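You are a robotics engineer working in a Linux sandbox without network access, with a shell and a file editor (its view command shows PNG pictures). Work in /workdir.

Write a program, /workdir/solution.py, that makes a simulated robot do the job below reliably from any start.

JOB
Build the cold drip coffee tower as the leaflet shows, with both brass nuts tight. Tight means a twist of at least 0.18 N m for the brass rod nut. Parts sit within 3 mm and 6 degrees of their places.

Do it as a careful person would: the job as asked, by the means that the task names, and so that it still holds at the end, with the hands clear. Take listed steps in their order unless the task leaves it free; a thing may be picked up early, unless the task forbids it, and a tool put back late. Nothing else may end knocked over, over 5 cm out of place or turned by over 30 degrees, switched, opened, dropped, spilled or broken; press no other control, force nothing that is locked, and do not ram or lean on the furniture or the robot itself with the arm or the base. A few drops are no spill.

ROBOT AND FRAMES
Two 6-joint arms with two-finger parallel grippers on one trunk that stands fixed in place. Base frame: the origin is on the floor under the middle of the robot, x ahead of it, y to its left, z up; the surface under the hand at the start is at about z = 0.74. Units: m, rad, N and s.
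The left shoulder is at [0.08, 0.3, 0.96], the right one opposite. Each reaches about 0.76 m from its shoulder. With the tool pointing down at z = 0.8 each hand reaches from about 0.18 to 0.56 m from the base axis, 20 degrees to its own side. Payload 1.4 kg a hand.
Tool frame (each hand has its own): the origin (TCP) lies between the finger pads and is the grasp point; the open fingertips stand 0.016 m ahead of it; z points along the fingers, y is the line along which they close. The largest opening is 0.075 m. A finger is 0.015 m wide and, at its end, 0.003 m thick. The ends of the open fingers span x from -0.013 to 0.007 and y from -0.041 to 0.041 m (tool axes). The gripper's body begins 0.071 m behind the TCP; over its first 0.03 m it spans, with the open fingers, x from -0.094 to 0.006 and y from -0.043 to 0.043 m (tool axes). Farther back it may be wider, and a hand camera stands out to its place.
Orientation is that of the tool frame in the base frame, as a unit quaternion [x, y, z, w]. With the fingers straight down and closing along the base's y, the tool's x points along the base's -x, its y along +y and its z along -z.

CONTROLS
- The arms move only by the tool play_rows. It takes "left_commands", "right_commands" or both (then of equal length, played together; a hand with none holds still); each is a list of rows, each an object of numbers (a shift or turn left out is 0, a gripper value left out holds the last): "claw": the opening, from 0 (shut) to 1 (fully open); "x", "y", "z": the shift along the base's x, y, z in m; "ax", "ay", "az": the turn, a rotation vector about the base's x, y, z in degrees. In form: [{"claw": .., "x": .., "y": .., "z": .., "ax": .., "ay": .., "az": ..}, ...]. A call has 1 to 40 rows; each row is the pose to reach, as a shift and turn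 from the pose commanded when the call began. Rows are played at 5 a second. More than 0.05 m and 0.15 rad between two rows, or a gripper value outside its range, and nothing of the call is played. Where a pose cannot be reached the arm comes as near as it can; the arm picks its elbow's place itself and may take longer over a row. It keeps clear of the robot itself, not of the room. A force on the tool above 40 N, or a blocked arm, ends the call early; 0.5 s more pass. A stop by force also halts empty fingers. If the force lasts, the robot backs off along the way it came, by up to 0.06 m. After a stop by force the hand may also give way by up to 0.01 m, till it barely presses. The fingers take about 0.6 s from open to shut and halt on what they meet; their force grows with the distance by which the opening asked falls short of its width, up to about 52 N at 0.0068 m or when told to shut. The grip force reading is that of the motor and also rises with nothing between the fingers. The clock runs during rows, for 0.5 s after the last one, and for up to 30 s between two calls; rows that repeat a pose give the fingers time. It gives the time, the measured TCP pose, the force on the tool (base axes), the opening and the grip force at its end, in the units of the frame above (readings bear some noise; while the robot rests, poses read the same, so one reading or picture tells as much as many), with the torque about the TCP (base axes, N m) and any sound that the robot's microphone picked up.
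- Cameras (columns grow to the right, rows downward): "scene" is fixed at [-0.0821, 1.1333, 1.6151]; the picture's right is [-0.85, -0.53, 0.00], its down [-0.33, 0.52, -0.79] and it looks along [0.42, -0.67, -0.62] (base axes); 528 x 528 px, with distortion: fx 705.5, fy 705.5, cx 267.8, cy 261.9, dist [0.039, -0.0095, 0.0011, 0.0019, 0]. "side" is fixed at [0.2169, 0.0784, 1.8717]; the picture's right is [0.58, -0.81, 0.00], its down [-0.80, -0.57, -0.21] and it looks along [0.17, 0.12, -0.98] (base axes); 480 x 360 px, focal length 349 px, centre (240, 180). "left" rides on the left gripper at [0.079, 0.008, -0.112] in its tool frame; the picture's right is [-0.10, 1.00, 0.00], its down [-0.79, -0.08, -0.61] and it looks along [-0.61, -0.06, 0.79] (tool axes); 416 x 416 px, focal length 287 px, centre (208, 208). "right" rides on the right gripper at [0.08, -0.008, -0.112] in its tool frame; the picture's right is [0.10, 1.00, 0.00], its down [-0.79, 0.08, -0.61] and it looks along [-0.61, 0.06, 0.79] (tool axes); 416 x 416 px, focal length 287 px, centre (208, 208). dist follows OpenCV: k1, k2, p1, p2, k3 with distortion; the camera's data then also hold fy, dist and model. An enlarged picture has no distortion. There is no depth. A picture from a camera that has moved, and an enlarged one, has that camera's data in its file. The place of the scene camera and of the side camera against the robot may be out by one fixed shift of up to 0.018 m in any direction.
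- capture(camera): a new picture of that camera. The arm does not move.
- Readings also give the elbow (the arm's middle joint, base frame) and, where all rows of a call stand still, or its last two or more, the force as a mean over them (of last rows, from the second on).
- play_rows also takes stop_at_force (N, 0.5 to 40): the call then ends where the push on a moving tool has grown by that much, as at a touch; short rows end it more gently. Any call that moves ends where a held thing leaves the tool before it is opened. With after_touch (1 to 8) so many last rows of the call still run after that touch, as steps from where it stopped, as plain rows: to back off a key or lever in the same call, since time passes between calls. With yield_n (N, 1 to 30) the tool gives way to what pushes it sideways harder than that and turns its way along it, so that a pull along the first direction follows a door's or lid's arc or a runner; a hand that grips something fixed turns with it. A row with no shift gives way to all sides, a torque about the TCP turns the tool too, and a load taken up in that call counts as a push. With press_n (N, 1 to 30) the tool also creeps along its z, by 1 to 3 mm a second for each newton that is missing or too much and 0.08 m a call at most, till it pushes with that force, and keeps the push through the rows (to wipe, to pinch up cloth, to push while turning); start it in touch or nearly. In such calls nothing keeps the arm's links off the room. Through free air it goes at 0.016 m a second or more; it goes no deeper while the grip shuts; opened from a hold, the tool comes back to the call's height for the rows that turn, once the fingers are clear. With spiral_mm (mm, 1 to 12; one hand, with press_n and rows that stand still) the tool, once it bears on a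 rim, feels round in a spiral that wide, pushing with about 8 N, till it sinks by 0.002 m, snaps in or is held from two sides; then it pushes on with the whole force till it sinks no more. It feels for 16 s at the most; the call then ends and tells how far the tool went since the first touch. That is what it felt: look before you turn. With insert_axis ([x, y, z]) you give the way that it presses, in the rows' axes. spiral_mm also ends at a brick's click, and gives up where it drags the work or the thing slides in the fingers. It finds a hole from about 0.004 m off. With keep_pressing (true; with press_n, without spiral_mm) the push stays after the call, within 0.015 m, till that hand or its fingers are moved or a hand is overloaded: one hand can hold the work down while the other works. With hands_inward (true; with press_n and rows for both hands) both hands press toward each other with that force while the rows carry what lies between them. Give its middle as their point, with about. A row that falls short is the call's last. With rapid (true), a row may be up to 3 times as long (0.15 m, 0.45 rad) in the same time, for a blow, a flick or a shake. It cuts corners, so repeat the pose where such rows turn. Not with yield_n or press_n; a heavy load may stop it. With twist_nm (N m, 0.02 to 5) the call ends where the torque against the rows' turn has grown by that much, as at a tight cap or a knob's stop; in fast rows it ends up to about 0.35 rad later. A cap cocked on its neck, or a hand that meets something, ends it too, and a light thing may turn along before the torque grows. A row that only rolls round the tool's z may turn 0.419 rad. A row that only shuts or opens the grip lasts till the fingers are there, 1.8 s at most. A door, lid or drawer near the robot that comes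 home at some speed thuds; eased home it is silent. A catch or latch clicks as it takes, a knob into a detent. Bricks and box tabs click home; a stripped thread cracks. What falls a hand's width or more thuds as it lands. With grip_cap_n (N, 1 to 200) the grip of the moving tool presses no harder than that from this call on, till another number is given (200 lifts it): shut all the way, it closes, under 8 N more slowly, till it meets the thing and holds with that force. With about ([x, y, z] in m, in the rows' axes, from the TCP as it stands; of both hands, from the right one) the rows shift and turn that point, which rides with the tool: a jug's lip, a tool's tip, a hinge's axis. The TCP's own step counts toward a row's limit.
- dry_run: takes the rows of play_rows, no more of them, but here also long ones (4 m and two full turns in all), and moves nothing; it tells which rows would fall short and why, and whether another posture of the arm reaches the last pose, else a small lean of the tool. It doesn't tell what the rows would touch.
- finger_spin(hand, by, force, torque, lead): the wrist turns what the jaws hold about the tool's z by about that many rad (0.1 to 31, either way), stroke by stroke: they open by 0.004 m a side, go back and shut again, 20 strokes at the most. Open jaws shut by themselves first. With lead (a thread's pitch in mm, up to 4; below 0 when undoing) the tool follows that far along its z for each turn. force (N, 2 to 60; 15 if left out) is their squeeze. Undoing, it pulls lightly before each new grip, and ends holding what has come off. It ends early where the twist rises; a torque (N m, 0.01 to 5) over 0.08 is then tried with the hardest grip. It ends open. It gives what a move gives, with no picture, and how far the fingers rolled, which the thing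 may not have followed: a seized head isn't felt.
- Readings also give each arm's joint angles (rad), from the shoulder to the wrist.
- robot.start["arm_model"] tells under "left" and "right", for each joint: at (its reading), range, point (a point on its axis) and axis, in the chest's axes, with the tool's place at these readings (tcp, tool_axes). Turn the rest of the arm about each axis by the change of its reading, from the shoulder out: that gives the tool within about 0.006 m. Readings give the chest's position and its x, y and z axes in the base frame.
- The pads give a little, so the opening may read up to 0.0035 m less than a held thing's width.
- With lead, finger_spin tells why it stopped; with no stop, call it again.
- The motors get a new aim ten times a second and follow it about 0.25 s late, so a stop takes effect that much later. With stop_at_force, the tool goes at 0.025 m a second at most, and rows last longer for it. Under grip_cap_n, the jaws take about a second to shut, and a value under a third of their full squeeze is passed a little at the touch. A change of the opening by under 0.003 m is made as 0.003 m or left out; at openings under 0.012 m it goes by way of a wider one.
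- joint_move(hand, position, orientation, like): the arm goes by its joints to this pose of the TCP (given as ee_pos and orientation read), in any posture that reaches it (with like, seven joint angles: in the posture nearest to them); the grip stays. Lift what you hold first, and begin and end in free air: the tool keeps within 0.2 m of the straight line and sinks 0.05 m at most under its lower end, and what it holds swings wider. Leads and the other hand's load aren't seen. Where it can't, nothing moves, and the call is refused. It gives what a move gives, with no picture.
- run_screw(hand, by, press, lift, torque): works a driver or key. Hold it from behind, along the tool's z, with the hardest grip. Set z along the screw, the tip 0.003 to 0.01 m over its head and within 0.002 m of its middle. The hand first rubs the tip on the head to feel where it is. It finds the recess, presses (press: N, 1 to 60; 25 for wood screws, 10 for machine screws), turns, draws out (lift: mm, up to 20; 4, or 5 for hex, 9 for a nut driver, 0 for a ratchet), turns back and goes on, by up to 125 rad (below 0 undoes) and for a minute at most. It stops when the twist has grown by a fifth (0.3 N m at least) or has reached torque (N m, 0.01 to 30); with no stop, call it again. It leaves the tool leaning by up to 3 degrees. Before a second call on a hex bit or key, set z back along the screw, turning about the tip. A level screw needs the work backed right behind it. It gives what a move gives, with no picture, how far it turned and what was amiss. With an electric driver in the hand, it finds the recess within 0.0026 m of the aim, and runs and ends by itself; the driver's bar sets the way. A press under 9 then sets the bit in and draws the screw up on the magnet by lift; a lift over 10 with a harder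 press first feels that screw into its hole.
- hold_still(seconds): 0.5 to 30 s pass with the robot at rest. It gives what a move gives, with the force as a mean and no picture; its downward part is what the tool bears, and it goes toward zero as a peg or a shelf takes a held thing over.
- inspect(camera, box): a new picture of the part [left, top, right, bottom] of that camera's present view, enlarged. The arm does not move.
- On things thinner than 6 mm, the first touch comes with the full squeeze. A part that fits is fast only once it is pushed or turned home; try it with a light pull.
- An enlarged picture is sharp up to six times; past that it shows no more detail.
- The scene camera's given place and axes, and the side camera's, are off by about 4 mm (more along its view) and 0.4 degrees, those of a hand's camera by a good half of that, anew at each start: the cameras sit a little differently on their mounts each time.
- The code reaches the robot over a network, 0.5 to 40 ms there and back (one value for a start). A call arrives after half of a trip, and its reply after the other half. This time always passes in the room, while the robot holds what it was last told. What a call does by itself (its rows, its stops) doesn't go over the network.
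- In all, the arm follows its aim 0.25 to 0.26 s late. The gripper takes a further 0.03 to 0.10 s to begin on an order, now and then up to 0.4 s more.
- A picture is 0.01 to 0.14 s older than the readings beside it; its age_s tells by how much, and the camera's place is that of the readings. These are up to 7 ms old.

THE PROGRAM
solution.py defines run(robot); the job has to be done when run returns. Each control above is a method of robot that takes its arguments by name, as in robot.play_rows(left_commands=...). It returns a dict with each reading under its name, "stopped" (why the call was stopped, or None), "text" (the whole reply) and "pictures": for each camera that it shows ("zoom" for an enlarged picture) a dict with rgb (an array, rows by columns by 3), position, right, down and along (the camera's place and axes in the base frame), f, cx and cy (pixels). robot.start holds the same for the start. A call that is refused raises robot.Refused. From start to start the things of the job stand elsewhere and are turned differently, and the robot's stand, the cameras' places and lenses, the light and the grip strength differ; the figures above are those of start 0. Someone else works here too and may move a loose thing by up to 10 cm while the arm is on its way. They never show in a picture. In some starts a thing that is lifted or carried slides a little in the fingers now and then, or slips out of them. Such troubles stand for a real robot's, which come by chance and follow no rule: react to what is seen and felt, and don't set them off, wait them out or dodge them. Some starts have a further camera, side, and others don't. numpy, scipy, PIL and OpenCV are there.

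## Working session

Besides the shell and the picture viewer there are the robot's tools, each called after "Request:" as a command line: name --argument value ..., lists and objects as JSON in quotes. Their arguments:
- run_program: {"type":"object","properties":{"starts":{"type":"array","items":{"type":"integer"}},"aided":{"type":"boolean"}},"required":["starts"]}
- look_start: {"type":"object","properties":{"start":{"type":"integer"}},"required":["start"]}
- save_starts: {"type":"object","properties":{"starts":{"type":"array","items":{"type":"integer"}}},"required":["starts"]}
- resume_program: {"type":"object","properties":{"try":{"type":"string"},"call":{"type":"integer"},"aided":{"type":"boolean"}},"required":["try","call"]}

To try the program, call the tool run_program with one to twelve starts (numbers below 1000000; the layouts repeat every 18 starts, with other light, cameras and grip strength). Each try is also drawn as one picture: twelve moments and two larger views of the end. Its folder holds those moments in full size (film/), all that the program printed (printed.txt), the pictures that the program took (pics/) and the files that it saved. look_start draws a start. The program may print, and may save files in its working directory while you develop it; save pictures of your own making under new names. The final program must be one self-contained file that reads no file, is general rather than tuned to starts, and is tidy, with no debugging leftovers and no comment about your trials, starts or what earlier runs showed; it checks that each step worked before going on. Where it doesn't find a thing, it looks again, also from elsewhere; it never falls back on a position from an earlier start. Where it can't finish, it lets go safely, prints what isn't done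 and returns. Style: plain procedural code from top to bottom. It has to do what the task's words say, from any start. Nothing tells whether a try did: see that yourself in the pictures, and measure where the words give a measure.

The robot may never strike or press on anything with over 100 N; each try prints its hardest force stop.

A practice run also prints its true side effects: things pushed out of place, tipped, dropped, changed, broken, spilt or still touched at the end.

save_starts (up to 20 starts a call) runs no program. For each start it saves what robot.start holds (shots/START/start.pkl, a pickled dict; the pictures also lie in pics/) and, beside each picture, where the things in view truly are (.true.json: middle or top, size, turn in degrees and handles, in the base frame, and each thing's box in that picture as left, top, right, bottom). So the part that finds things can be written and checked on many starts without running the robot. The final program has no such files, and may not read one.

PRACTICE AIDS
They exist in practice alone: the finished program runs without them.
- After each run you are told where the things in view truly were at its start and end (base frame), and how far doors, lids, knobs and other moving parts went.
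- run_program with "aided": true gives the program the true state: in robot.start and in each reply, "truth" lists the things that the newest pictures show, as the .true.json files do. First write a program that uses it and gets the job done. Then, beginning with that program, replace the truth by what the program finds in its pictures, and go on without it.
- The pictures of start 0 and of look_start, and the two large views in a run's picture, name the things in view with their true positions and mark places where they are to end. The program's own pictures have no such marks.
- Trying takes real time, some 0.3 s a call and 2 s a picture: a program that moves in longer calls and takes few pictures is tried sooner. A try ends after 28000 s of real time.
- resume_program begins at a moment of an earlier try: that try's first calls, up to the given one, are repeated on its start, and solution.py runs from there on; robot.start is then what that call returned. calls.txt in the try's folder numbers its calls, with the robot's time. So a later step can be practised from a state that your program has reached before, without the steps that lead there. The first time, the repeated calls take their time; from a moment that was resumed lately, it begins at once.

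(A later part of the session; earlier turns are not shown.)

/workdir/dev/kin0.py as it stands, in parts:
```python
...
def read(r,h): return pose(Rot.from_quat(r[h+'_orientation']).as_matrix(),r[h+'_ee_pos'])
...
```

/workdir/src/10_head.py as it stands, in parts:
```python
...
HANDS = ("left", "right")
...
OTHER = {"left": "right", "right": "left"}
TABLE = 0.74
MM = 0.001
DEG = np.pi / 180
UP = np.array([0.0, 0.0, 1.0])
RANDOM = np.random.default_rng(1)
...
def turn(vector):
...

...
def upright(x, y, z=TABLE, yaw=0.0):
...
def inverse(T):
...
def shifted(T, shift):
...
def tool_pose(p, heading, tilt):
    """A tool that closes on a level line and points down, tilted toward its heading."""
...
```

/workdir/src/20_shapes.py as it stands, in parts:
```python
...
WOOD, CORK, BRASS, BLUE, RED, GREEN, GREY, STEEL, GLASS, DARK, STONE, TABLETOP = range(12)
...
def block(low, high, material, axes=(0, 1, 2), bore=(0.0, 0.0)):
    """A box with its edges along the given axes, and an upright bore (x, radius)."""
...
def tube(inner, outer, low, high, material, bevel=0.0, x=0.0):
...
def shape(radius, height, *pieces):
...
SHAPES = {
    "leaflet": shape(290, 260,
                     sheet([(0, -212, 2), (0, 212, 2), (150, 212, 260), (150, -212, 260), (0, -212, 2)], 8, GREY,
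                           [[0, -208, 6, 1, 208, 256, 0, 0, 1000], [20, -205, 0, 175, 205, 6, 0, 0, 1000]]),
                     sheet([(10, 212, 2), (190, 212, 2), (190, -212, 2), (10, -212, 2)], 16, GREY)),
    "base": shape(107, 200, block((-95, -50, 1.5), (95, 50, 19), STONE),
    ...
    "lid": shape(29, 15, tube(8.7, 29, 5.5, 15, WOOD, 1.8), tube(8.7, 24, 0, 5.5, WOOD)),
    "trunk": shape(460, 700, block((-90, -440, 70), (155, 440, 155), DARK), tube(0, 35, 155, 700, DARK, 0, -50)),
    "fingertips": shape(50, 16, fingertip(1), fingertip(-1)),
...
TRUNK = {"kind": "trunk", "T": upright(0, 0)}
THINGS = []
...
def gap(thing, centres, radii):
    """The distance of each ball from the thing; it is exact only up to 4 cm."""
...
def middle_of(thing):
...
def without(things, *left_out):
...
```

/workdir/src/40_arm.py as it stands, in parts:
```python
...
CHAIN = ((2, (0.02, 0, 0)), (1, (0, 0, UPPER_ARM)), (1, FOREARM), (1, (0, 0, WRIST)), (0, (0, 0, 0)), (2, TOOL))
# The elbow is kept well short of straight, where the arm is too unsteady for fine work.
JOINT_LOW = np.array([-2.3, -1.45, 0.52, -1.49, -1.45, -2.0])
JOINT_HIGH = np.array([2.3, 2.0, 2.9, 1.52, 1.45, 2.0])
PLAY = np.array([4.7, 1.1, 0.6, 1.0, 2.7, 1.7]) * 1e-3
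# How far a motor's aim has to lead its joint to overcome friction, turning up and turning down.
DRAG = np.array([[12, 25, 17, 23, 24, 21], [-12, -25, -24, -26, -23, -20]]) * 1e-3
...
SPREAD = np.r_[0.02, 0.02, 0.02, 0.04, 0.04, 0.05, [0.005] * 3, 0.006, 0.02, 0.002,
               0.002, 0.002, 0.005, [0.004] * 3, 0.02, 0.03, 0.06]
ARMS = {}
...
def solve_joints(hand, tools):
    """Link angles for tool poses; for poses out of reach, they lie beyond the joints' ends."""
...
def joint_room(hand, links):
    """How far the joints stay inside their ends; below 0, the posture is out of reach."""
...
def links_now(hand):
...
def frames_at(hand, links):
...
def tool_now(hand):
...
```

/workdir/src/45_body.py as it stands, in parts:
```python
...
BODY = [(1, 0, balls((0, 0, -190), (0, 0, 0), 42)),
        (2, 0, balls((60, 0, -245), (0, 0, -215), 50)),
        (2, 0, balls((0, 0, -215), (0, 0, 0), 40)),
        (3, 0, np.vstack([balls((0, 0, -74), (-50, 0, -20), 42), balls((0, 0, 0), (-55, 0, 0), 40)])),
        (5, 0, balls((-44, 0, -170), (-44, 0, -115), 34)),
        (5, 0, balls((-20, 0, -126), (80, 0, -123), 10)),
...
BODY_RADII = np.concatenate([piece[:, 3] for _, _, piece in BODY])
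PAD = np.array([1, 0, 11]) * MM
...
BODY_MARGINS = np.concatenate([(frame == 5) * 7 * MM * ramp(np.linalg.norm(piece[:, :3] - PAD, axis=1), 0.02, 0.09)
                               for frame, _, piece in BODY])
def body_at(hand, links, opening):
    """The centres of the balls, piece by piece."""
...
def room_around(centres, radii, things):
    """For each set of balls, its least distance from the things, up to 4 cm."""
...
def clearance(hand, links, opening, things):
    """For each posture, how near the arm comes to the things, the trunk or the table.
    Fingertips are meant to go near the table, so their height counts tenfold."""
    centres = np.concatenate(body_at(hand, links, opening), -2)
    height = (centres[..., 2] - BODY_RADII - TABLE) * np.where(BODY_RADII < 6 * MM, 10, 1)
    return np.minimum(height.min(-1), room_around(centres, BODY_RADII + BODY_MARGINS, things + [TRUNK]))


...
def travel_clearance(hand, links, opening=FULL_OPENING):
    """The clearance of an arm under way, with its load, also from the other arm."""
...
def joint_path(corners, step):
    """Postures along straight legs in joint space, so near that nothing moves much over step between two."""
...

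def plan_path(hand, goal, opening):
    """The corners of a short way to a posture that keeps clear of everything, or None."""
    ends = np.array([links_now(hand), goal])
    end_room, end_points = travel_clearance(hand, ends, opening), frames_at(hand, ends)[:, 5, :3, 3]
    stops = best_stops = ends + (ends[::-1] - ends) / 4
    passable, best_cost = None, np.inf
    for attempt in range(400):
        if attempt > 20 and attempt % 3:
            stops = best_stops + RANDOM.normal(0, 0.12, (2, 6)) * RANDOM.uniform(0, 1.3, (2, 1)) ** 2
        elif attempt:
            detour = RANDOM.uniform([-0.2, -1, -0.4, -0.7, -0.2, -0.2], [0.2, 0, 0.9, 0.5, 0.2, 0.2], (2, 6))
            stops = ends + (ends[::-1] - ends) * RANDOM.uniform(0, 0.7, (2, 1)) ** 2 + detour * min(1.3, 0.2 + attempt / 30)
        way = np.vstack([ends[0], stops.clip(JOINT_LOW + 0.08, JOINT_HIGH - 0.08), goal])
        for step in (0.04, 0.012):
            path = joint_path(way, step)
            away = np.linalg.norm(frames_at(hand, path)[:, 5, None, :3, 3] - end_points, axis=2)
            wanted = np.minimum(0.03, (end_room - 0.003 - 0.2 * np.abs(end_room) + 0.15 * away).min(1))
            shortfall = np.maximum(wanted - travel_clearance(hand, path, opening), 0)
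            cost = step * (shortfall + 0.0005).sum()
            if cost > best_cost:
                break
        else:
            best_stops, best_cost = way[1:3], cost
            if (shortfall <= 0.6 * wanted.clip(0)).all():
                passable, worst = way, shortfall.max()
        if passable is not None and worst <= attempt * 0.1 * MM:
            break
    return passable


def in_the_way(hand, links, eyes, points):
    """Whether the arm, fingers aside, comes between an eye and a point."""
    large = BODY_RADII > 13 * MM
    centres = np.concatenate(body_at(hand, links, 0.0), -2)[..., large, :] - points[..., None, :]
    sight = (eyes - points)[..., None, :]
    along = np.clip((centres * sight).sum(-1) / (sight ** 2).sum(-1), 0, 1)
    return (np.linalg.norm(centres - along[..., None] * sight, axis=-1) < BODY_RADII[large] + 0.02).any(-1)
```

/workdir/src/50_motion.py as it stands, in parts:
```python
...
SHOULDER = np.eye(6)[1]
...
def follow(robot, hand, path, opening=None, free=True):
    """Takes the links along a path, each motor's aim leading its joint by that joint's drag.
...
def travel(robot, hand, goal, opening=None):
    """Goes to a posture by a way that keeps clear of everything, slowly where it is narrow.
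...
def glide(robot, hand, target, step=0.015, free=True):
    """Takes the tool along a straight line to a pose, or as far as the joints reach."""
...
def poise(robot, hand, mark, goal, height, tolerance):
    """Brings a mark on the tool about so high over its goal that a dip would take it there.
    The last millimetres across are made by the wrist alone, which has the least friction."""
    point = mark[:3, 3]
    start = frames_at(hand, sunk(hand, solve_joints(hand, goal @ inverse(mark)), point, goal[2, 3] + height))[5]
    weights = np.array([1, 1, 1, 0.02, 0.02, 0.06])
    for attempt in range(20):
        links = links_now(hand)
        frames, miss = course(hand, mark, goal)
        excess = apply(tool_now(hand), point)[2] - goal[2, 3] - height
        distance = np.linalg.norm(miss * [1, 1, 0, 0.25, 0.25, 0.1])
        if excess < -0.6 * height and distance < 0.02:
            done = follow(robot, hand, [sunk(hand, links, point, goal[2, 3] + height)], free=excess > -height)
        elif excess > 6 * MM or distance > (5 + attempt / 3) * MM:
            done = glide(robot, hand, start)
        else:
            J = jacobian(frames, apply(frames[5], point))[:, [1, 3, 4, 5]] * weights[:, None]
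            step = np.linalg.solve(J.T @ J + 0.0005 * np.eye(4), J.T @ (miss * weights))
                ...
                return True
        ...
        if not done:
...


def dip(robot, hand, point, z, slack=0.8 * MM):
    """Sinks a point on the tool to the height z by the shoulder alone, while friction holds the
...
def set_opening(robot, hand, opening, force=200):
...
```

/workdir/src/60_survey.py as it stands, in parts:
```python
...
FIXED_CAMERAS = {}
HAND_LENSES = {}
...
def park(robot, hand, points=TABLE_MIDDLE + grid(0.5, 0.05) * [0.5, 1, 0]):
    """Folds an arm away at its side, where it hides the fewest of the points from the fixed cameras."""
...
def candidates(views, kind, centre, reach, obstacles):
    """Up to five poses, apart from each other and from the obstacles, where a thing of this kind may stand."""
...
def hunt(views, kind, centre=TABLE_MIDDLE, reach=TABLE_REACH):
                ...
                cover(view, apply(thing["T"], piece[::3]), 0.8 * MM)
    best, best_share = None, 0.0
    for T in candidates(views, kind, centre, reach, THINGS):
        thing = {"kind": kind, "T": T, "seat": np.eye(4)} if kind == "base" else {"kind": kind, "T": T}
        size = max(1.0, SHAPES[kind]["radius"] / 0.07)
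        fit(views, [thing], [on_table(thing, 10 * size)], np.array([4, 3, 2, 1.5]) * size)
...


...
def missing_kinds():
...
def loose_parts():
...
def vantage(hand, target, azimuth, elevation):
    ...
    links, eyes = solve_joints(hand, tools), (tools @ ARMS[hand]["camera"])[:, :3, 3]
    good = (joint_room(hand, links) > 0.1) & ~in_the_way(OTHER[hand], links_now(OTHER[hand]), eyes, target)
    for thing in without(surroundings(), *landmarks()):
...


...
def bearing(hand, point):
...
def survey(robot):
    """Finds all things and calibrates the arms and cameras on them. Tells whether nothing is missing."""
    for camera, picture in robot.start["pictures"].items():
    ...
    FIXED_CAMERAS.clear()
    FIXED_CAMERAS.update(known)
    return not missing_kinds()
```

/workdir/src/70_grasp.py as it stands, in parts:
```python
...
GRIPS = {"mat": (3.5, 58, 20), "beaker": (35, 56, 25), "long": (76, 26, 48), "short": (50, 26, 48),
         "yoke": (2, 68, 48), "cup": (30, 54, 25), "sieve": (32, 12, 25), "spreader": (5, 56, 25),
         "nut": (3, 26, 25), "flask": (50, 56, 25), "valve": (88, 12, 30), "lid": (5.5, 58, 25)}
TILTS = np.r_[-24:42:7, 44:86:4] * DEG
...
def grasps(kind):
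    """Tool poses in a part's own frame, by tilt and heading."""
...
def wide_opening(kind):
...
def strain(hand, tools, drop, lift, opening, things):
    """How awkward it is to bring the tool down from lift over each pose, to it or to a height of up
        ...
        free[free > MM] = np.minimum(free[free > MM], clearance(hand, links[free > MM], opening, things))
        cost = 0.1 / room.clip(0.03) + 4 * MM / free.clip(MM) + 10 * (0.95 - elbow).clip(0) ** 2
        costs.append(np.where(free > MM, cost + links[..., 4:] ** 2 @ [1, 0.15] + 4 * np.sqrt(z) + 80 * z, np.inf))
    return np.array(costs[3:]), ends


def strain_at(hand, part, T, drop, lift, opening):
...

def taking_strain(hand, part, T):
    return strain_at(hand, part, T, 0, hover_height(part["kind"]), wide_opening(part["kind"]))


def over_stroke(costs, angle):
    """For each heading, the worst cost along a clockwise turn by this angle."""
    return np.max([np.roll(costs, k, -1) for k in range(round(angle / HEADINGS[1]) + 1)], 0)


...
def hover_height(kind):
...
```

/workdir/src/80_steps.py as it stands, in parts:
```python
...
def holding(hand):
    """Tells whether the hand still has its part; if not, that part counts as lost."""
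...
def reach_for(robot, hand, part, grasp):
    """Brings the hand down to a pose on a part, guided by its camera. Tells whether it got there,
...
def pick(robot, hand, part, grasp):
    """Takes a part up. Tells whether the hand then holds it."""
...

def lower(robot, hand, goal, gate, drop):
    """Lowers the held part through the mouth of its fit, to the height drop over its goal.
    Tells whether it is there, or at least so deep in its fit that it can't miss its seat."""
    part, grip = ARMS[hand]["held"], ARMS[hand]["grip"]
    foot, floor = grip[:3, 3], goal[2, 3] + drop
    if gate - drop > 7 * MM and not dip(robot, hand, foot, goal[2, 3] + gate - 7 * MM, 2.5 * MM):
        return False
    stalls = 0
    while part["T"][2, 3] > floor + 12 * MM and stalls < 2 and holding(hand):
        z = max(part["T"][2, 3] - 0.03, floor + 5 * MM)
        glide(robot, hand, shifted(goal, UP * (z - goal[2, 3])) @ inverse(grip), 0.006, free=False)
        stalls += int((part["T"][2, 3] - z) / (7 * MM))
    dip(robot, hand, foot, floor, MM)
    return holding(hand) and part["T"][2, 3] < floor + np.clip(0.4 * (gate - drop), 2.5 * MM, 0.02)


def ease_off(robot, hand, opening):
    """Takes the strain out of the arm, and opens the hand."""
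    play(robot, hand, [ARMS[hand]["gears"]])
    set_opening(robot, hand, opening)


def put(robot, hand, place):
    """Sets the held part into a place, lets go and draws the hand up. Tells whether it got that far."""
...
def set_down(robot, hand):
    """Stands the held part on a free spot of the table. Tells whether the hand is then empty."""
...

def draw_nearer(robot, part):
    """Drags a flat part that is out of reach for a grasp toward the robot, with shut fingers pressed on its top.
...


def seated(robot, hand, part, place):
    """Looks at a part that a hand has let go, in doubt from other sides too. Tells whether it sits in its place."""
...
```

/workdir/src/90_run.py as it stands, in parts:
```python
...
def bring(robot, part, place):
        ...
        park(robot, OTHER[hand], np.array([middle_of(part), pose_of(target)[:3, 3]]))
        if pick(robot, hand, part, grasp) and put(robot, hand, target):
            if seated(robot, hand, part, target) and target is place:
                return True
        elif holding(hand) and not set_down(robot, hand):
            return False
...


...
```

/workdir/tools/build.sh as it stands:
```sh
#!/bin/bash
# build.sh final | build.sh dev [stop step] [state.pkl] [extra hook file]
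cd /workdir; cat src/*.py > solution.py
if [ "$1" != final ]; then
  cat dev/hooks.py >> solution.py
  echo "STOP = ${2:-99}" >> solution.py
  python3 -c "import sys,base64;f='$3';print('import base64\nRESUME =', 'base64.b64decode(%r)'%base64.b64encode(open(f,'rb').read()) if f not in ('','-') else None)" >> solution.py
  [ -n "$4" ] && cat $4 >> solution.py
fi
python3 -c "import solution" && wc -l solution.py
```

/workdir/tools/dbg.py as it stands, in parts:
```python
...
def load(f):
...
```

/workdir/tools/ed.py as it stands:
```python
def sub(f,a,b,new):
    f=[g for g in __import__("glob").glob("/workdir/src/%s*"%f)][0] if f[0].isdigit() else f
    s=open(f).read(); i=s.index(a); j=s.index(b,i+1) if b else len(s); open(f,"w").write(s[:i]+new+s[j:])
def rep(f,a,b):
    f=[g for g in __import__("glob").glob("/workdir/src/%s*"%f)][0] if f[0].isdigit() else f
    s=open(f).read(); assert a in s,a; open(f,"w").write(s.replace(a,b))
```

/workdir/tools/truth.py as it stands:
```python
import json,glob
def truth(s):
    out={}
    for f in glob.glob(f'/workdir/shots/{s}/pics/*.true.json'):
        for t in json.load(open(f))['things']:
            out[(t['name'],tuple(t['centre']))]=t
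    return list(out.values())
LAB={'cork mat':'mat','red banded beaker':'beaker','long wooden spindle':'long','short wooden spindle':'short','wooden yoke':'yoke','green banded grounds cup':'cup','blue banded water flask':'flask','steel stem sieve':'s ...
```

Request:
run_program --starts '[9]' --aided true

```text
start 9: the program ran to its end; ended at 1 s after 13 calls; force stops 0; side effects: none; picture: runs/019_start9/film.png
truly, at the start (base frame, m): cork mat middle [0.268, 0.229, 0.744], turned 127.0 degrees; red banded beaker middle [0.558, -0.328, 0.772], turned 78.0 degrees; long wooden spindle middle [0.417, 0.332, 0.784], turned -72.0 degrees; short wooden spindle middle [0.531, 0.403, 0.771], turned 48.0 degrees; wooden yoke middle [0.411, 0.199, 0.745], turned -75.0 degrees; long wooden spindle middle [0.522, -0.175, 0.784], turned 39.0 degrees; short wooden spindle middle [0.344, -0.481, 0.771], turned 82.0 degrees; wooden yoke middle [0.399, -0.317, 0.745], turned 109.0 degrees; green banded grounds cup middle [0.271, 0.077, 0.768], turned -116.0 degrees; blue banded water flask middle [0.578, 0.334, 0.783], turned -2.0 degrees; steel stem sieve middle [0.525, -0.492, 0.761], turned 129.0 degrees; white drip spreader middle [0.271, -0.233, 0.747], turned -39.0 degrees; blue drip valve middle [0.578, -0.011, 0.792], turned 156.0 degrees; wooden flask lid middle [0.779, 0.215, 0.747], turned 58.0 degrees; brass rod nut middle [0.37, -0.191, 0.748], turned 167.0 degrees; brass rod nut middle [0.583, -0.203, 0.748], turned -158.0 degrees
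truly, at the end (base frame, m): cork mat middle [0.268, 0.229, 0.744], turned 127.0 degrees; red banded beaker middle [0.558, -0.328, 0.772], turned 78.0 degrees; long wooden spindle middle [0.417, 0.332, 0.784], turned -72.0 degrees; short wooden spindle middle [0.531, 0.403, 0.771], turned 48.0 degrees; wooden yoke middle [0.411, 0.199, 0.745], turned -75.0 degrees; long wooden spindle middle [0.522, -0.175, 0.784], turned 39.0 degrees; short wooden spindle middle [0.344, -0.481, 0.771], turned 82.0 degrees; wooden yoke middle [0.399, -0.317, 0.745], turned 109.0 degrees; green banded grounds cup middle [0.271, 0.077, 0.768], turned -116.0 degrees; blue banded water flask middle [0.578, 0.334, 0.783], turned -2.0 degrees; steel stem sieve middle [0.525, -0.492, 0.761], turned 129.0 degrees; white drip spreader middle [0.271, -0.233, 0.747], turned -39.0 degrees; blue drip valve middle [0.578, -0.011, 0.792], turned 156.0 degrees; wooden flask lid middle [0.779, 0.215, 0.747], turned 58.0 degrees; brass rod nut middle [0.37, -0.191, 0.748], turned 167.0 degrees; brass rod nut middle [0.583, -0.203, 0.748], turned -158.0 degrees
left hand would fall short: row 31, 32, 33, 34, 35, 36, 37, 38, 39, 40 (row 31: the arm would meet the robot's body; short by 0.005 m and 0.0 rad; no clear posture reaches the last pose from here)
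0.32 0.75 0 0 x 0.200 gap -24 piece 6 room 0.19
0.32 0.75 0 20 x 0.296 gap 3 piece 6 room 0.24
0.32 0.75 40 13 x 0.260 gap -1 piece 6 room 0.22
0.32 0.75 90 0 x 0.224 gap 7 piece 8 room 0.16
0.32 0.75 -90 0 x 0.224 gap 7 piece 9 room 0.12
0.1 0.75 0 0 x 0.164 gap -24 piece 6 room 0.45
0.1 0.75 -45 20 x 0.254 gap -9 piece 6 room 0.41
0.1 0.8 -45 10 x 0.206 gap -1 piece 9 room 0.53
0.5 0.75 30 10 every row is in reach
0 0.75 -60 20 x 0.230 gap -9 piece 6 room 0.70
0.32 0.82 0 10 x 0.236 gap 29 piece 6 room 0.31
0.1 0.75 -140 0 x 0.272 gap 10 piece 9 room 0.46
0.42 0.75 0 10 x 0.266 gap -10 piece 6 room 0.42
```

```bash
cd /workdir && cat > /tmp/e.py <<'E'
exec(open('/workdir/tools/ed.py').read())
rep('20','''    "trunk": shape(460, 700, block((-90, -440, 70), (155, 440, 155), DARK), tube(0, 35, 155, 700, DARK, 0, -50)),''',
'''    "trunk": shape(460, 700, block((-90, -440, 70), (155, 440, 155), DARK), tube(0, 35, 155, 700, DARK, 0, -50),
                   *(block((45, y - 35, 155), (115, y + 35, 250), DARK) for y in (300, -300))),''')
rep('40','''# The elbow is kept well short of straight, where the arm is too unsteady for fine work.
JOINT_LOW = np.array([-2.3, -1.45, 0.52,''','''JOINT_LOW = np.array([-2.3, -1.45, 0.38,''')
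rep('45','''    return np.minimum(height.min(-1), room_around(centres, BODY_RADII + BODY_MARGINS, things + [TRUNK]))''',
'''    return np.min([height.min(-1), room_around(centres, BODY_RADII + BODY_MARGINS, things),
                   room_around(centres, BODY_RADII + 0.024, [TRUNK])], 0)''')
sub('45','def plan_path','def in_the_way','''def random_stops(hand, ends, boldness):
    """Two postures to pass on the way between two ends: the tool drawn up and back from each, or a swerve of the joints."""
    tools = frames_at(hand, ends)[:, 5]
    tools[:, :3, 3] += RANDOM.uniform(0, 0.16, (2, 1)) * UP - RANDOM.uniform(0, 0.35, (2, 1)) ** 2 * tools[:, :3, 2]
    swerve = RANDOM.uniform([-0.2, -1, -0.4, -0.7, -0.2, -0.2], [0.2, 0, 0.9, 0.5, 0.2, 0.2], (2, 6)) * boldness
    return np.where(RANDOM.random((2, 1)) < 0.5, solve_joints(hand, tools),
                    ends + (ends[::-1] - ends) * RANDOM.uniform(0, 0.7, (2, 1)) ** 2 + swerve)


def plan_path(hand, goal, opening):
    """The corners of a short way to a posture that keeps clear of everything, or None."""
    ends = np.array([links_now(hand), goal])
    end_room, end_points = travel_clearance(hand, ends, opening), frames_at(hand, ends)[:, 5, :3, 3]
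    stops = best_stops = ends + (ends[::-1] - ends) / 4
    passable, best_cost = None, np.inf
    for attempt in range(600):
        if attempt > 20 and attempt % 2:
            stops = best_stops + RANDOM.normal(0, 0.12, (2, 6)) * RANDOM.uniform(0, 1.3, (2, 1)) ** 2
        elif attempt:
            stops = np.where(RANDOM.random((2, 1)) < 0.7, random_stops(hand, ends, min(1.3, 0.2 + attempt / 30)), best_stops)
        way = np.vstack([ends[0], stops.clip(JOINT_LOW + 0.08, JOINT_HIGH - 0.08), goal])
        for step in (0.04, 0.012):
            path = joint_path(way, step)
            away = np.linalg.norm(frames_at(hand, path)[:, 5, None, :3, 3] - end_points, axis=2)
            wanted = np.minimum(0.03, (end_room - 0.003 - 0.2 * np.abs(end_room) + 0.15 * away).min(1))
            shortfall = np.maximum(wanted - travel_clearance(hand, path, opening), 0)
            cost = step * (shortfall + 0.0005).sum()
            if cost > best_cost:
                break
        else:
            best_stops, best_cost = way[1:3], cost
            if (shortfall <= (0.6 + attempt / 3000) * wanted.clip(0)).all():
                passable, worst = way, shortfall.max()
        if passable is not None and worst <= attempt * 0.1 * MM:
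            break
    return passable


''')
rep('50','goal[2, 3] + height)], free=excess > -height)','goal[2, 3] + height)])')
rep('60','''    best, best_share = None, 0.0
    for T in candidates(views, kind, centre, reach, THINGS):
''','''    best, best_share = None, 0.0
    slides = np.arange(-4, 5) * 0.04 if kind == "leaflet" else [0.0]
    for T in [T @ upright(0, y, 0) for T in candidates(views, kind, centre, reach, THINGS) for y in slides]:
''')
rep('60','''    FIXED_CAMERAS.update(known)
    return not missing_kinds()''','''    FIXED_CAMERAS.update(known)
    return missing_kinds() in ([], ["leaflet"])''')
rep('60','Tells whether nothing is missing.','Tells whether no part is missing.')
rep('60','good = (joint_room(hand, links) > 0.1) & ~in_the_way(OTHER[hand], links_now(OTHER[hand]), eyes, target)',
'''good = (joint_room(hand, links) > 0.1) & (links[:, 2] > STEADY_ELBOW)
    good &= ~in_the_way(OTHER[hand], links_now(OTHER[hand]), eyes, target)''')
rep('40','PLAY = np','''# With a straighter elbow than this, the arm is unsteady.
STEADY_ELBOW = 0.62
PLAY = np''')
rep('70','''        cost = 0.1 / room.clip(0.03) + 4 * MM / free.clip(MM) + 10 * (0.95 - elbow).clip(0) ** 2
''','''        cost = 0.1 / room.clip(0.03) + 4 * MM / free.clip(MM)
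        cost += 11 * (0.95 - elbow).clip(0) ** 2 + 25 * (STEADY_ELBOW - elbow).clip(0)
''')
sub('70','def taking_strain','def over_stroke','''def taking_strain(hand, part, T):
    """The strain of each grasp on a part that stands at T; grasps like those that failed cost more."""
    kind = part["kind"]
    alike = [np.linalg.norm((T @ grasps(kind) - tool) * [1, 1, 1, 10], axis=(2, 3)) < 0.6 for tool in part.get("failed", [])]
    return strain_at(hand, part, T, 0, hover_height(kind), wide_opening(kind)) + 2 * sum(alike)


''')
rep('90','''        if pick(robot, hand, part, grasp) and put(robot, hand, target):
            if seated(robot, hand, part, target) and target is place:
                return True
''','''        tool = part["T"] @ grasp
        if not pick(robot, hand, part, grasp):
            part.setdefault("failed", []).append(tool)
        elif put(robot, hand, target):
            if seated(robot, hand, part, target) and target is place:
                return True
''')
sub('80','def lower','def ease_off','''def lower(robot, hand, goal, gate, drop):
    """Lowers the held part through the mouth of its fit, to the height drop over its goal.
    Tells whether it is there, or at least so deep in its fit that it can't miss its seat."""
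    arm = ARMS[hand]
    part, grip = arm["held"], arm["grip"]
    foot, floor = grip[:3, 3], goal[2, 3] + drop
    if gate - drop > 7 * MM and not dip(robot, hand, foot, goal[2, 3] + gate - 7 * MM, 2.5 * MM):
        return False
    if part["kind"] in ("long", "short"):
        # In a light grip, a spindle follows its rod instead of binding on it.
        set_opening(robot, hand, 0, 12)
    arm["drag"], stalls = DRAG.copy(), 0
    while part["T"][2, 3] > floor + 12 * MM and stalls < 3 and holding(hand):
        z = max(part["T"][2, 3] - 0.03, floor + 5 * MM)
        glide(robot, hand, shifted(goal, UP * (z - goal[2, 3])) @ inverse(grip), 0.006, free=False)
        stalls += int((part["T"][2, 3] - z) / (7 * MM))
    if part["T"][2, 3] < floor + 15 * MM:
        dip(robot, hand, foot, floor, MM)
    return holding(hand) and part["T"][2, 3] < floor + np.clip(0.4 * (gate - drop), 2.5 * MM, 0.025)


''')
sub('80','def draw_nearer','def seated','''def drag_nearer(robot, hand, part):
    """Drags a flat part toward the robot, with shut fingers pressed on its top. Tells whether there was a way to try."""
    form = SHAPES[part["kind"]]
    heading = bearing(hand, middle_of(part))
    inward = -turn(UP * heading)[:, 0]
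    # Pressed nearer to the edge of its foot than this, the part would tip as it is dragged.
    ahead = form["points"][form["points"][:, 2] == 0, 1].max() - 0.8 * form["height"]
    spot = part["T"][:3, 3] + UP * (form["height"] + 5 * MM) + inward * ahead
    tools = np.array([tool_pose(spot, heading + aside * DEG, tilt) @ upright(0, 0, 0, roll * DEG) @ upright(*-PAD)
                      for tilt in TILTS[8:] for aside in (-12, 0, 12) for roll in range(-105, 106, 15)])
    costs = strain(hand, tools, 0, 0.03, 0.0, without(THINGS, part))[0][0]
    tool = tools[costs.argmin()]
    if np.isfinite(costs.min()) and travel(robot, hand, solve_joints(hand, shifted(tool, UP * 0.03)), 0.0):
        if reach_for(robot, hand, part, inverse(part["T"]) @ tool)[0]:
            way = np.array([shifted(tool_now(hand), inward * length) for length in np.linspace(0, 0.05, 12)])
            follow(robot, hand, solve_joints(hand, way) + SHOULDER * 0.045, free=False)
            part["lost"] = True
        glide(robot, hand, shifted(tool_now(hand), UP * 0.04), 0.01, free=False)
    return np.isfinite(costs.min())


def lift_nearer(robot, hand, part):
    """Takes a tall part with the very fingertips and stands it nearer. Tells whether there was a way to try."""
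    kind = part["kind"]
    tips = grasps(kind).reshape(-1, 4, 4) @ upright(0, 0, -4 * MM)
    costs = strain(hand, part["T"] @ tips, 0, hover_height(kind), wide_opening(kind), THINGS)[0][0]
    if np.isfinite(costs.min()) and pick(robot, hand, part, tips[costs.argmin()]):
        return set_down(robot, hand)
    return np.isfinite(costs.min())


def draw_nearer(robot, part):
    """Fetches a part that stands too far off for a proper grasp. Tells whether there was a way to try."""
    distance, hand = min((np.linalg.norm((part["T"] - ARMS[h]["mount"])[:2, 3]), h) for h in HANDS)
    if distance < 0.62:
        return False
    park(robot, OTHER[hand], middle_of(part)[None])
    return (lift_nearer if SHAPES[part["kind"]]["height"] > 0.02 else drag_nearer)(robot, hand, part)


''')
E
python3 /tmp/e.py; cat tools/plantest.py; cat > /tmp/p1.py <<'E'
exec(open('/workdir/tools/dbg.py').read())
a,t,c,f,h,_,_=pickle.load(open(sorted(glob.glob('runs/018_start1/state*.pkl'))[-1],'rb')); ARMS.update(a); THINGS[:]=t; FIXED_CAMERAS.update(f); HAND_LENSES.update(h)
for p in loose_parts():
    if p['kind']=='long':
        for hand in HANDS:
            tips = grasps('long').reshape(-1, 4, 4) @ upright(0, 0, -4 * MM)
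            print(p['T'][:2,3],hand,taking_strain(hand,p,p['T']).min(),strain(hand, p["T"] @ tips, 0, .04, .046, THINGS)[0][0].min())
E
python3 /tmp/p1.py
```

```text
exec(open('/workdir/tools/dbg.py').read())
OUT=pickle.load(open('/workdir/dev/layouts.pkl','rb')); OUT[10][-2]['T']=upright(.62,.07,TABLE,.09)
for s in map(int,sys.argv[1:]):
    S=pickle.load(open(f'shots/{s}/start.pkl','rb'))
    for h in HANDS: set_up_arm(S,h); c=np.zeros(21); c[[8,10,14]]=-.004,-.017,-.005; calibrate(h,c/SPREAD)
    THINGS[:]=OUT[s]; base=THINGS[-1]; left=THINGS[:-2]; out=[]; t0=time.time()
    for step in STEPS:
        kind=step[0]; place=tower_place(*step)
        part=[t for t in left if t['kind']==kind][0]; left=without(left,part); goal=pose_of(place)
        A={h:taking_strain(h,part,part['T']) for h in HANDS}; B={h:over_stroke(strain_at(h,part,goal,place['drop'],place['over']+.02,narrow_opening(kind)),place['turn']) for h in HANDS}
        c,(i,j),h=min(best_grasp(kind,A[h],B[h])+(h,) for h in HANDS)
        rg=lambda X:'/'.join(h[0]+'%.0f..%.0f'%tuple(TILTS[np.isfinite(X[h]).any(1)][[0,-1]]/DEG) for h in HANDS if np.isfinite(X[h]).any())
        if np.isfinite(c):
            ARMS[h].update(held=part,grip=inverse(grasps(kind)[i,j])); d=plan_placing(h,place)[1]; ARMS[h]['held']=None
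            if c>3.5 or d or kind in('beaker',): out.append('%s %s%.0f(%.1f+%.1f)%s'%(kind[:3],h[0],TILTS[i]/DEG,A[h][i,j],c-A[h][i,j],'v%.0f'%(d/MM) if d else ''))
        else: out.append('*%s[%s>%s]'%(kind[:3].upper(),rg(A),rg(B)))
        part['T']=goal; part['seat']=place['seat']
    print(s,' '.join(out),flush=True)
[ 0.8  -0.53] left inf inf
[ 0.8  -0.53] right inf inf
```

```bash
cd /workdir && cat >> /tmp/p1.py <<'E'
p=[p for p in loose_parts() if p['kind']=='long'][0]; hand='right'
np.set_printoptions(precision=1)
print(p['T'][:2,3]*1e3,[t['T'][:2,3]*1e3 for t in pickle.load(open('dev/layouts.pkl','rb'))[1] if t['kind']=='long'],ARMS[hand]['given_mount'][:3,3]*1e3); print(ARMS[hand]['calibration']*SPREAD*1e3)
b=bearing(hand,middle_of(p))
for tilt in (64,68,72,76,80):
  for sh in (0,4,8,12):
    T=tool_pose(p['T'][:3,3]+UP*.082,b,tilt*DEG)@upright(*-PAD)@upright(0,0,-sh*MM); q=solve_joints(hand,T)
    print(tilt,sh,'el %.2f free %.0f'%(q[2],clearance(hand,q[None],.046,THINGS)[0]*1e3),end=' | ')
  print()
E
python3 /tmp/p1.py; grep -h "cal " runs/018*/log.txt | cut -c12-200
```

```text
[ 0.8  -0.53] left inf inf
[ 0.8  -0.53] right inf inf
[ 795.1 -528.3] [array([629., 201.]), array([ 786., -529.])] [  60. -300.  960.]
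[-13.2  12.9  -2.4 -18.9 -63.4  33.1  -0.9  -5.2   3.   -8.2 -15.5  -0.1   2.   -0.4  -0.8   4.2   1.    0.3   8.   10.9  40.3]
64 0 el 0.24 free -32 | 64 4 el 0.24 free -32 | 64 8 el 0.24 free -32 | 64 12 el 0.24 free -32 | 
68 0 el 0.24 free -32 | 68 4 el 0.24 free -32 | 68 8 el 0.24 free -32 | 68 12 el 0.24 free -32 | 
72 0 el 0.24 free -32 | 72 4 el 0.24 free -32 | 72 8 el 0.24 free -32 | 72 12 el 0.42 free -32 | 
76 0 el 0.24 free -32 | 76 4 el 0.40 free -32 | 76 8 el 0.53 free -32 | 76 12 el 0.62 free -32 | 
80 0 el 0.46 free -32 | 80 4 el 0.57 free -32 | 80 8 el 0.66 free -32 | 80 12 el 0.72 free -33 | 
cal left [ 15.4   7.6 -18.8  17.4  34.   31.7   0.4   4.6   0.1   2.6 -11.5   0.2   1.9   0.5   1.3   0.1   1.2   0.1  25.3  -3.8  48.1]
cal right [-13.2  12.9  -2.4 -18.9 -63.4  33.1  -0.9  -5.2   3.   -8.2 -15.5  -0.1   2.   -0.4  -0.8   4.2   1.    0.3   8.   10.9  40.3]
cal left [-13.5   6.6 -14.  -59.6 -14.3  -0.6  -4.2  -0.    1.9   2.2  -9.5  -0.1   1.8   0.1  -0.8  -0.7   1.6  -0.   17.5  16.3  35.1]
cal right [-15.3  13.5  -2.8   2.9  -3.6 -91.5   4.    0.5   0.2  -2.4 -21.8  -0.2   2.   -0.2  -0.5   3.    0.7  -0.5  19.2   2.2  14.4]
cal left [ -9.7   2.8 -20.7 -38.    2.9   9.2  -4.2   2.7   2.    2.   -2.3  -0.1   1.3   0.4   1.1   1.1   0.6  -0.   27.1 -11.4  27.1]
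cal right [-24.9  13.8  -0.5  20.5 -19.9  33.2   4.2  -2.2  -0.1  -0.7 -18.4  -0.2   1.7  -0.2  -0.1   0.   -1.2   0.2  11.7 -16.4  45.5]
cal left [ 23.2   6.3  -3.2  19.6 -11.1 -31.2   2.4   4.1  -1.    0.7 -14.7   0.2   1.6   0.4  -1.6   0.1   3.1  -0.3  16.8  16.8  24.7]
cal right [ 13.1   5.8   1.4 -68.4 -52.    8.1  -2.1  -4.5   2.6  -4.7 -16.7   0.1   0.9  -0.2  -0.3   2.6   4.4   0.1  26.2  -2.9  42.1]
cal left [ 20.5  15.5  -2.7  30.1  18.8   2.7   1.2   3.1   0.5   2.6 -17.6   0.2   1.5   0.7  -0.8  -1.1   5.   -0.1  13.3   7.4  32.7]
cal right [  1.3  12.7  -3.5  -5.3 -26.2  35.3  -1.4  -3.3   1.9  -4.  -14.8   0.    1.7   0.2  -0.    1.3   2.8   0.2  14.2  -8.   70.6]
cal left [-23.1   7.5 -13.  -41.5  -6.6 -39.   -5.2   3.6   1.4   3.3 -10.4  -0.2   1.6   0.3  -1.4  -1.5  -2.3  -0.3  21.3   5.8  -2.5]
cal right [-17.3   8.8  -5.7  54.9  14.   69.5   5.4  -3.4  -2.2  -1.9 -11.4  -0.2   1.6   0.2  -1.5   2.   -0.1   0.4   6.4  -1.6  62.2]
```

```bash
cd /workdir && sed -i '/^for tilt in/,$d' /tmp/p1.py && cat >> /tmp/p1.py <<'E'
for tilt in (72,76,78,80):
    T=tool_pose(p['T'][:3,3]+UP*.082,b,tilt*DEG)@upright(*-PAD)@upright(0,0,-4*MM); q=solve_joints(hand,T); B=body_at(hand,q,.046)
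    print(tilt,'table %.0f'%(1e3*(np.concatenate(B)[:,2]-BODY_RADII-TABLE).min()),[(t['kind'],(t['T'][:2,3]*1e3).round().tolist(),i,round(g*1e3)) for t in THINGS for i,(c,(_,_,pc)) in enumerate(zip(B,BODY)) for g in [gap(t,c,pc[:,3]).min()] if g<.008])
E
python3 /tmp/p1.py | tail -4
```

```text
72 table 29 []
76 table 18 []
78 table 12 []
80 table 7 []
```

```bash
cd /workdir && cat > /tmp/e.py <<'E'
exec(open('/workdir/tools/ed.py').read())
rep('20',''',
                   *(block((45, y - 35, 155), (115, y + 35, 250), DARK) for y in (300, -300))),''','),')
rep('45','BODY_RADII + 0.024, [TRUNK]','BODY_RADII + 3.5 * BODY_MARGINS, [TRUNK]')
sub('80','def drag_nearer','def seated','''def draw_nearer(robot, part):
    """Fetches a part that stands too far off for a proper grasp: a tall one with the very fingertips,
    a flat one by dragging it with shut fingers pressed on its top. Tells whether there was a way to try."""
    kind, form = part["kind"], SHAPES[part["kind"]]
    distance, hand = min((np.linalg.norm((part["T"] - ARMS[h]["mount"])[:2, 3]), h) for h in HANDS)
    heading, flat = bearing(hand, middle_of(part)), form["height"] < 0.02
    inward = -turn(UP * heading)[:, 0]
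    spot, tip, opening = UP * (GRIPS[kind][0] + 6) * MM, PAD + UP * 4 * MM, wide_opening(kind)
    if flat:
        # Pressed nearer to the edge of its foot than this, the part would tip as it is dragged.
        ahead = form["points"][form["points"][:, 2] == 0, 1].max() - 0.8 * form["height"]
        spot, tip, opening = UP * (form["height"] + 5 * MM) + inward * ahead, PAD, 0.0
    tools = np.array([tool_pose(part["T"][:3, 3] + spot, heading + aside * DEG, tilt * DEG)
                      @ upright(0, 0, 0, roll * DEG) @ upright(*-tip) for tilt in range(30, 88, 2)
                      for aside in (-12, 0, 12) for roll in (range(-105, 106, 15) if flat else [0])])
    costs = strain(hand, tools, 0, hover_height(kind), opening, without(THINGS, part))[0][0]
    if distance < 0.62 or not np.isfinite(costs.min()):
        return False
    park(robot, OTHER[hand], middle_of(part)[None])
    tool = tools[costs.argmin()]
    if not flat:
        return not pick(robot, hand, part, inverse(part["T"]) @ tool) or set_down(robot, hand)
    if travel(robot, hand, solve_joints(hand, shifted(tool, UP * 0.03)), opening):
        if reach_for(robot, hand, part, inverse(part["T"]) @ tool)[0]:
            way = np.array([shifted(tool_now(hand), inward * length) for length in np.linspace(0, 0.05, 12)])
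            follow(robot, hand, solve_joints(hand, way) + SHOULDER * 0.045, free=False)
            part["lost"] = True
        glide(robot, hand, shifted(tool_now(hand), UP * 0.04), 0.01, free=False)
    return True


''')
E
python3 /tmp/e.py; (python3 tools/plantest.py 0 1 2 3 4 5 6 7 8 > /tmp/a.txt & python3 tools/plantest.py 9 10 11 12 13 14 15 16 17 > /tmp/b.txt; wait); cat /tmp/a.txt /tmp/b.txt | sed -E 's/\(([0-9.]+)\+([0-9.]+)\)/ \1+\2/g'
```

```text
0 mat l18 0.6+1.9v3 bea l60 0.9+1.5
1 mat r18 0.6+1.9v3 bea r18 0.7+1.1 lon r80 4.3+2.3 *YOK[l-24..52/r32..44>l52..84/r18..84] nut l52 6.9+1.2
2 mat l18 0.6+1.9v3 bea l18 0.7+1.1 lon l60 2.3+1.3
3 mat l32 0.7+2.9v2 bea l56 0.8+1.4 sie r48 0.7+2.3v8
4 mat l18 0.6+1.9v3 bea r25 0.6+1.6
5 mat l18 0.6+1.9v3 bea l4 0.7+1.2 sie r48 2.0+2.7v8
6 mat l4 0.7+2.0v3 bea r25 0.7+1.6
7 mat l18 0.6+1.9v3 bea r64 1.0+1.9 sie r48 0.6+2.3v8
8 mat l25 0.6+2.2v2 bea r25 0.5+1.6
9 mat r25 0.8+2.2v2 bea r18 0.6+1.2 *LID[>l39..84/r32..84]
10 mat l18 0.6+1.9v3 bea r25 0.6+1.6
11 mat r18 0.6+1.9v3 bea r11 0.7+1.2 yok l39 2.1+4.4v30 yok r32 1.3+2.3
12 mat r25 1.0+2.2v2 bea r25 0.6+1.4 yok l32 1.4+3.3v20
13 mat l18 0.6+2.1v3 bea r25 0.6+1.5 yok l32 1.7+3.6v20 sie r39 0.7+1.8v5
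14 mat r18 0.6+1.9v3 bea r32 0.8+1.8 yok l32 1.6+3.2v20
15 *MAT[>l39..64/r39..64] bea r56 0.9+1.5 *YOK[l-24..52>l48..84/r48..84] sie l48 0.7+2.4v8 nut r52 4.7+1.2 lid l56 4.0+1.7
16 mat r18 0.6+1.9v3 bea r18 0.6+1.2 yok l39 2.2+4.4v30
17 mat r-3 0.7+1.9v4 bea r18 0.6+1.1 sho l72 4.3+1.4
```

```bash
cd /workdir && sed -i 's/< 4200/< 7000/' dev/hooks.py && tools/build.sh dev
```

```text
2172 solution.py
```

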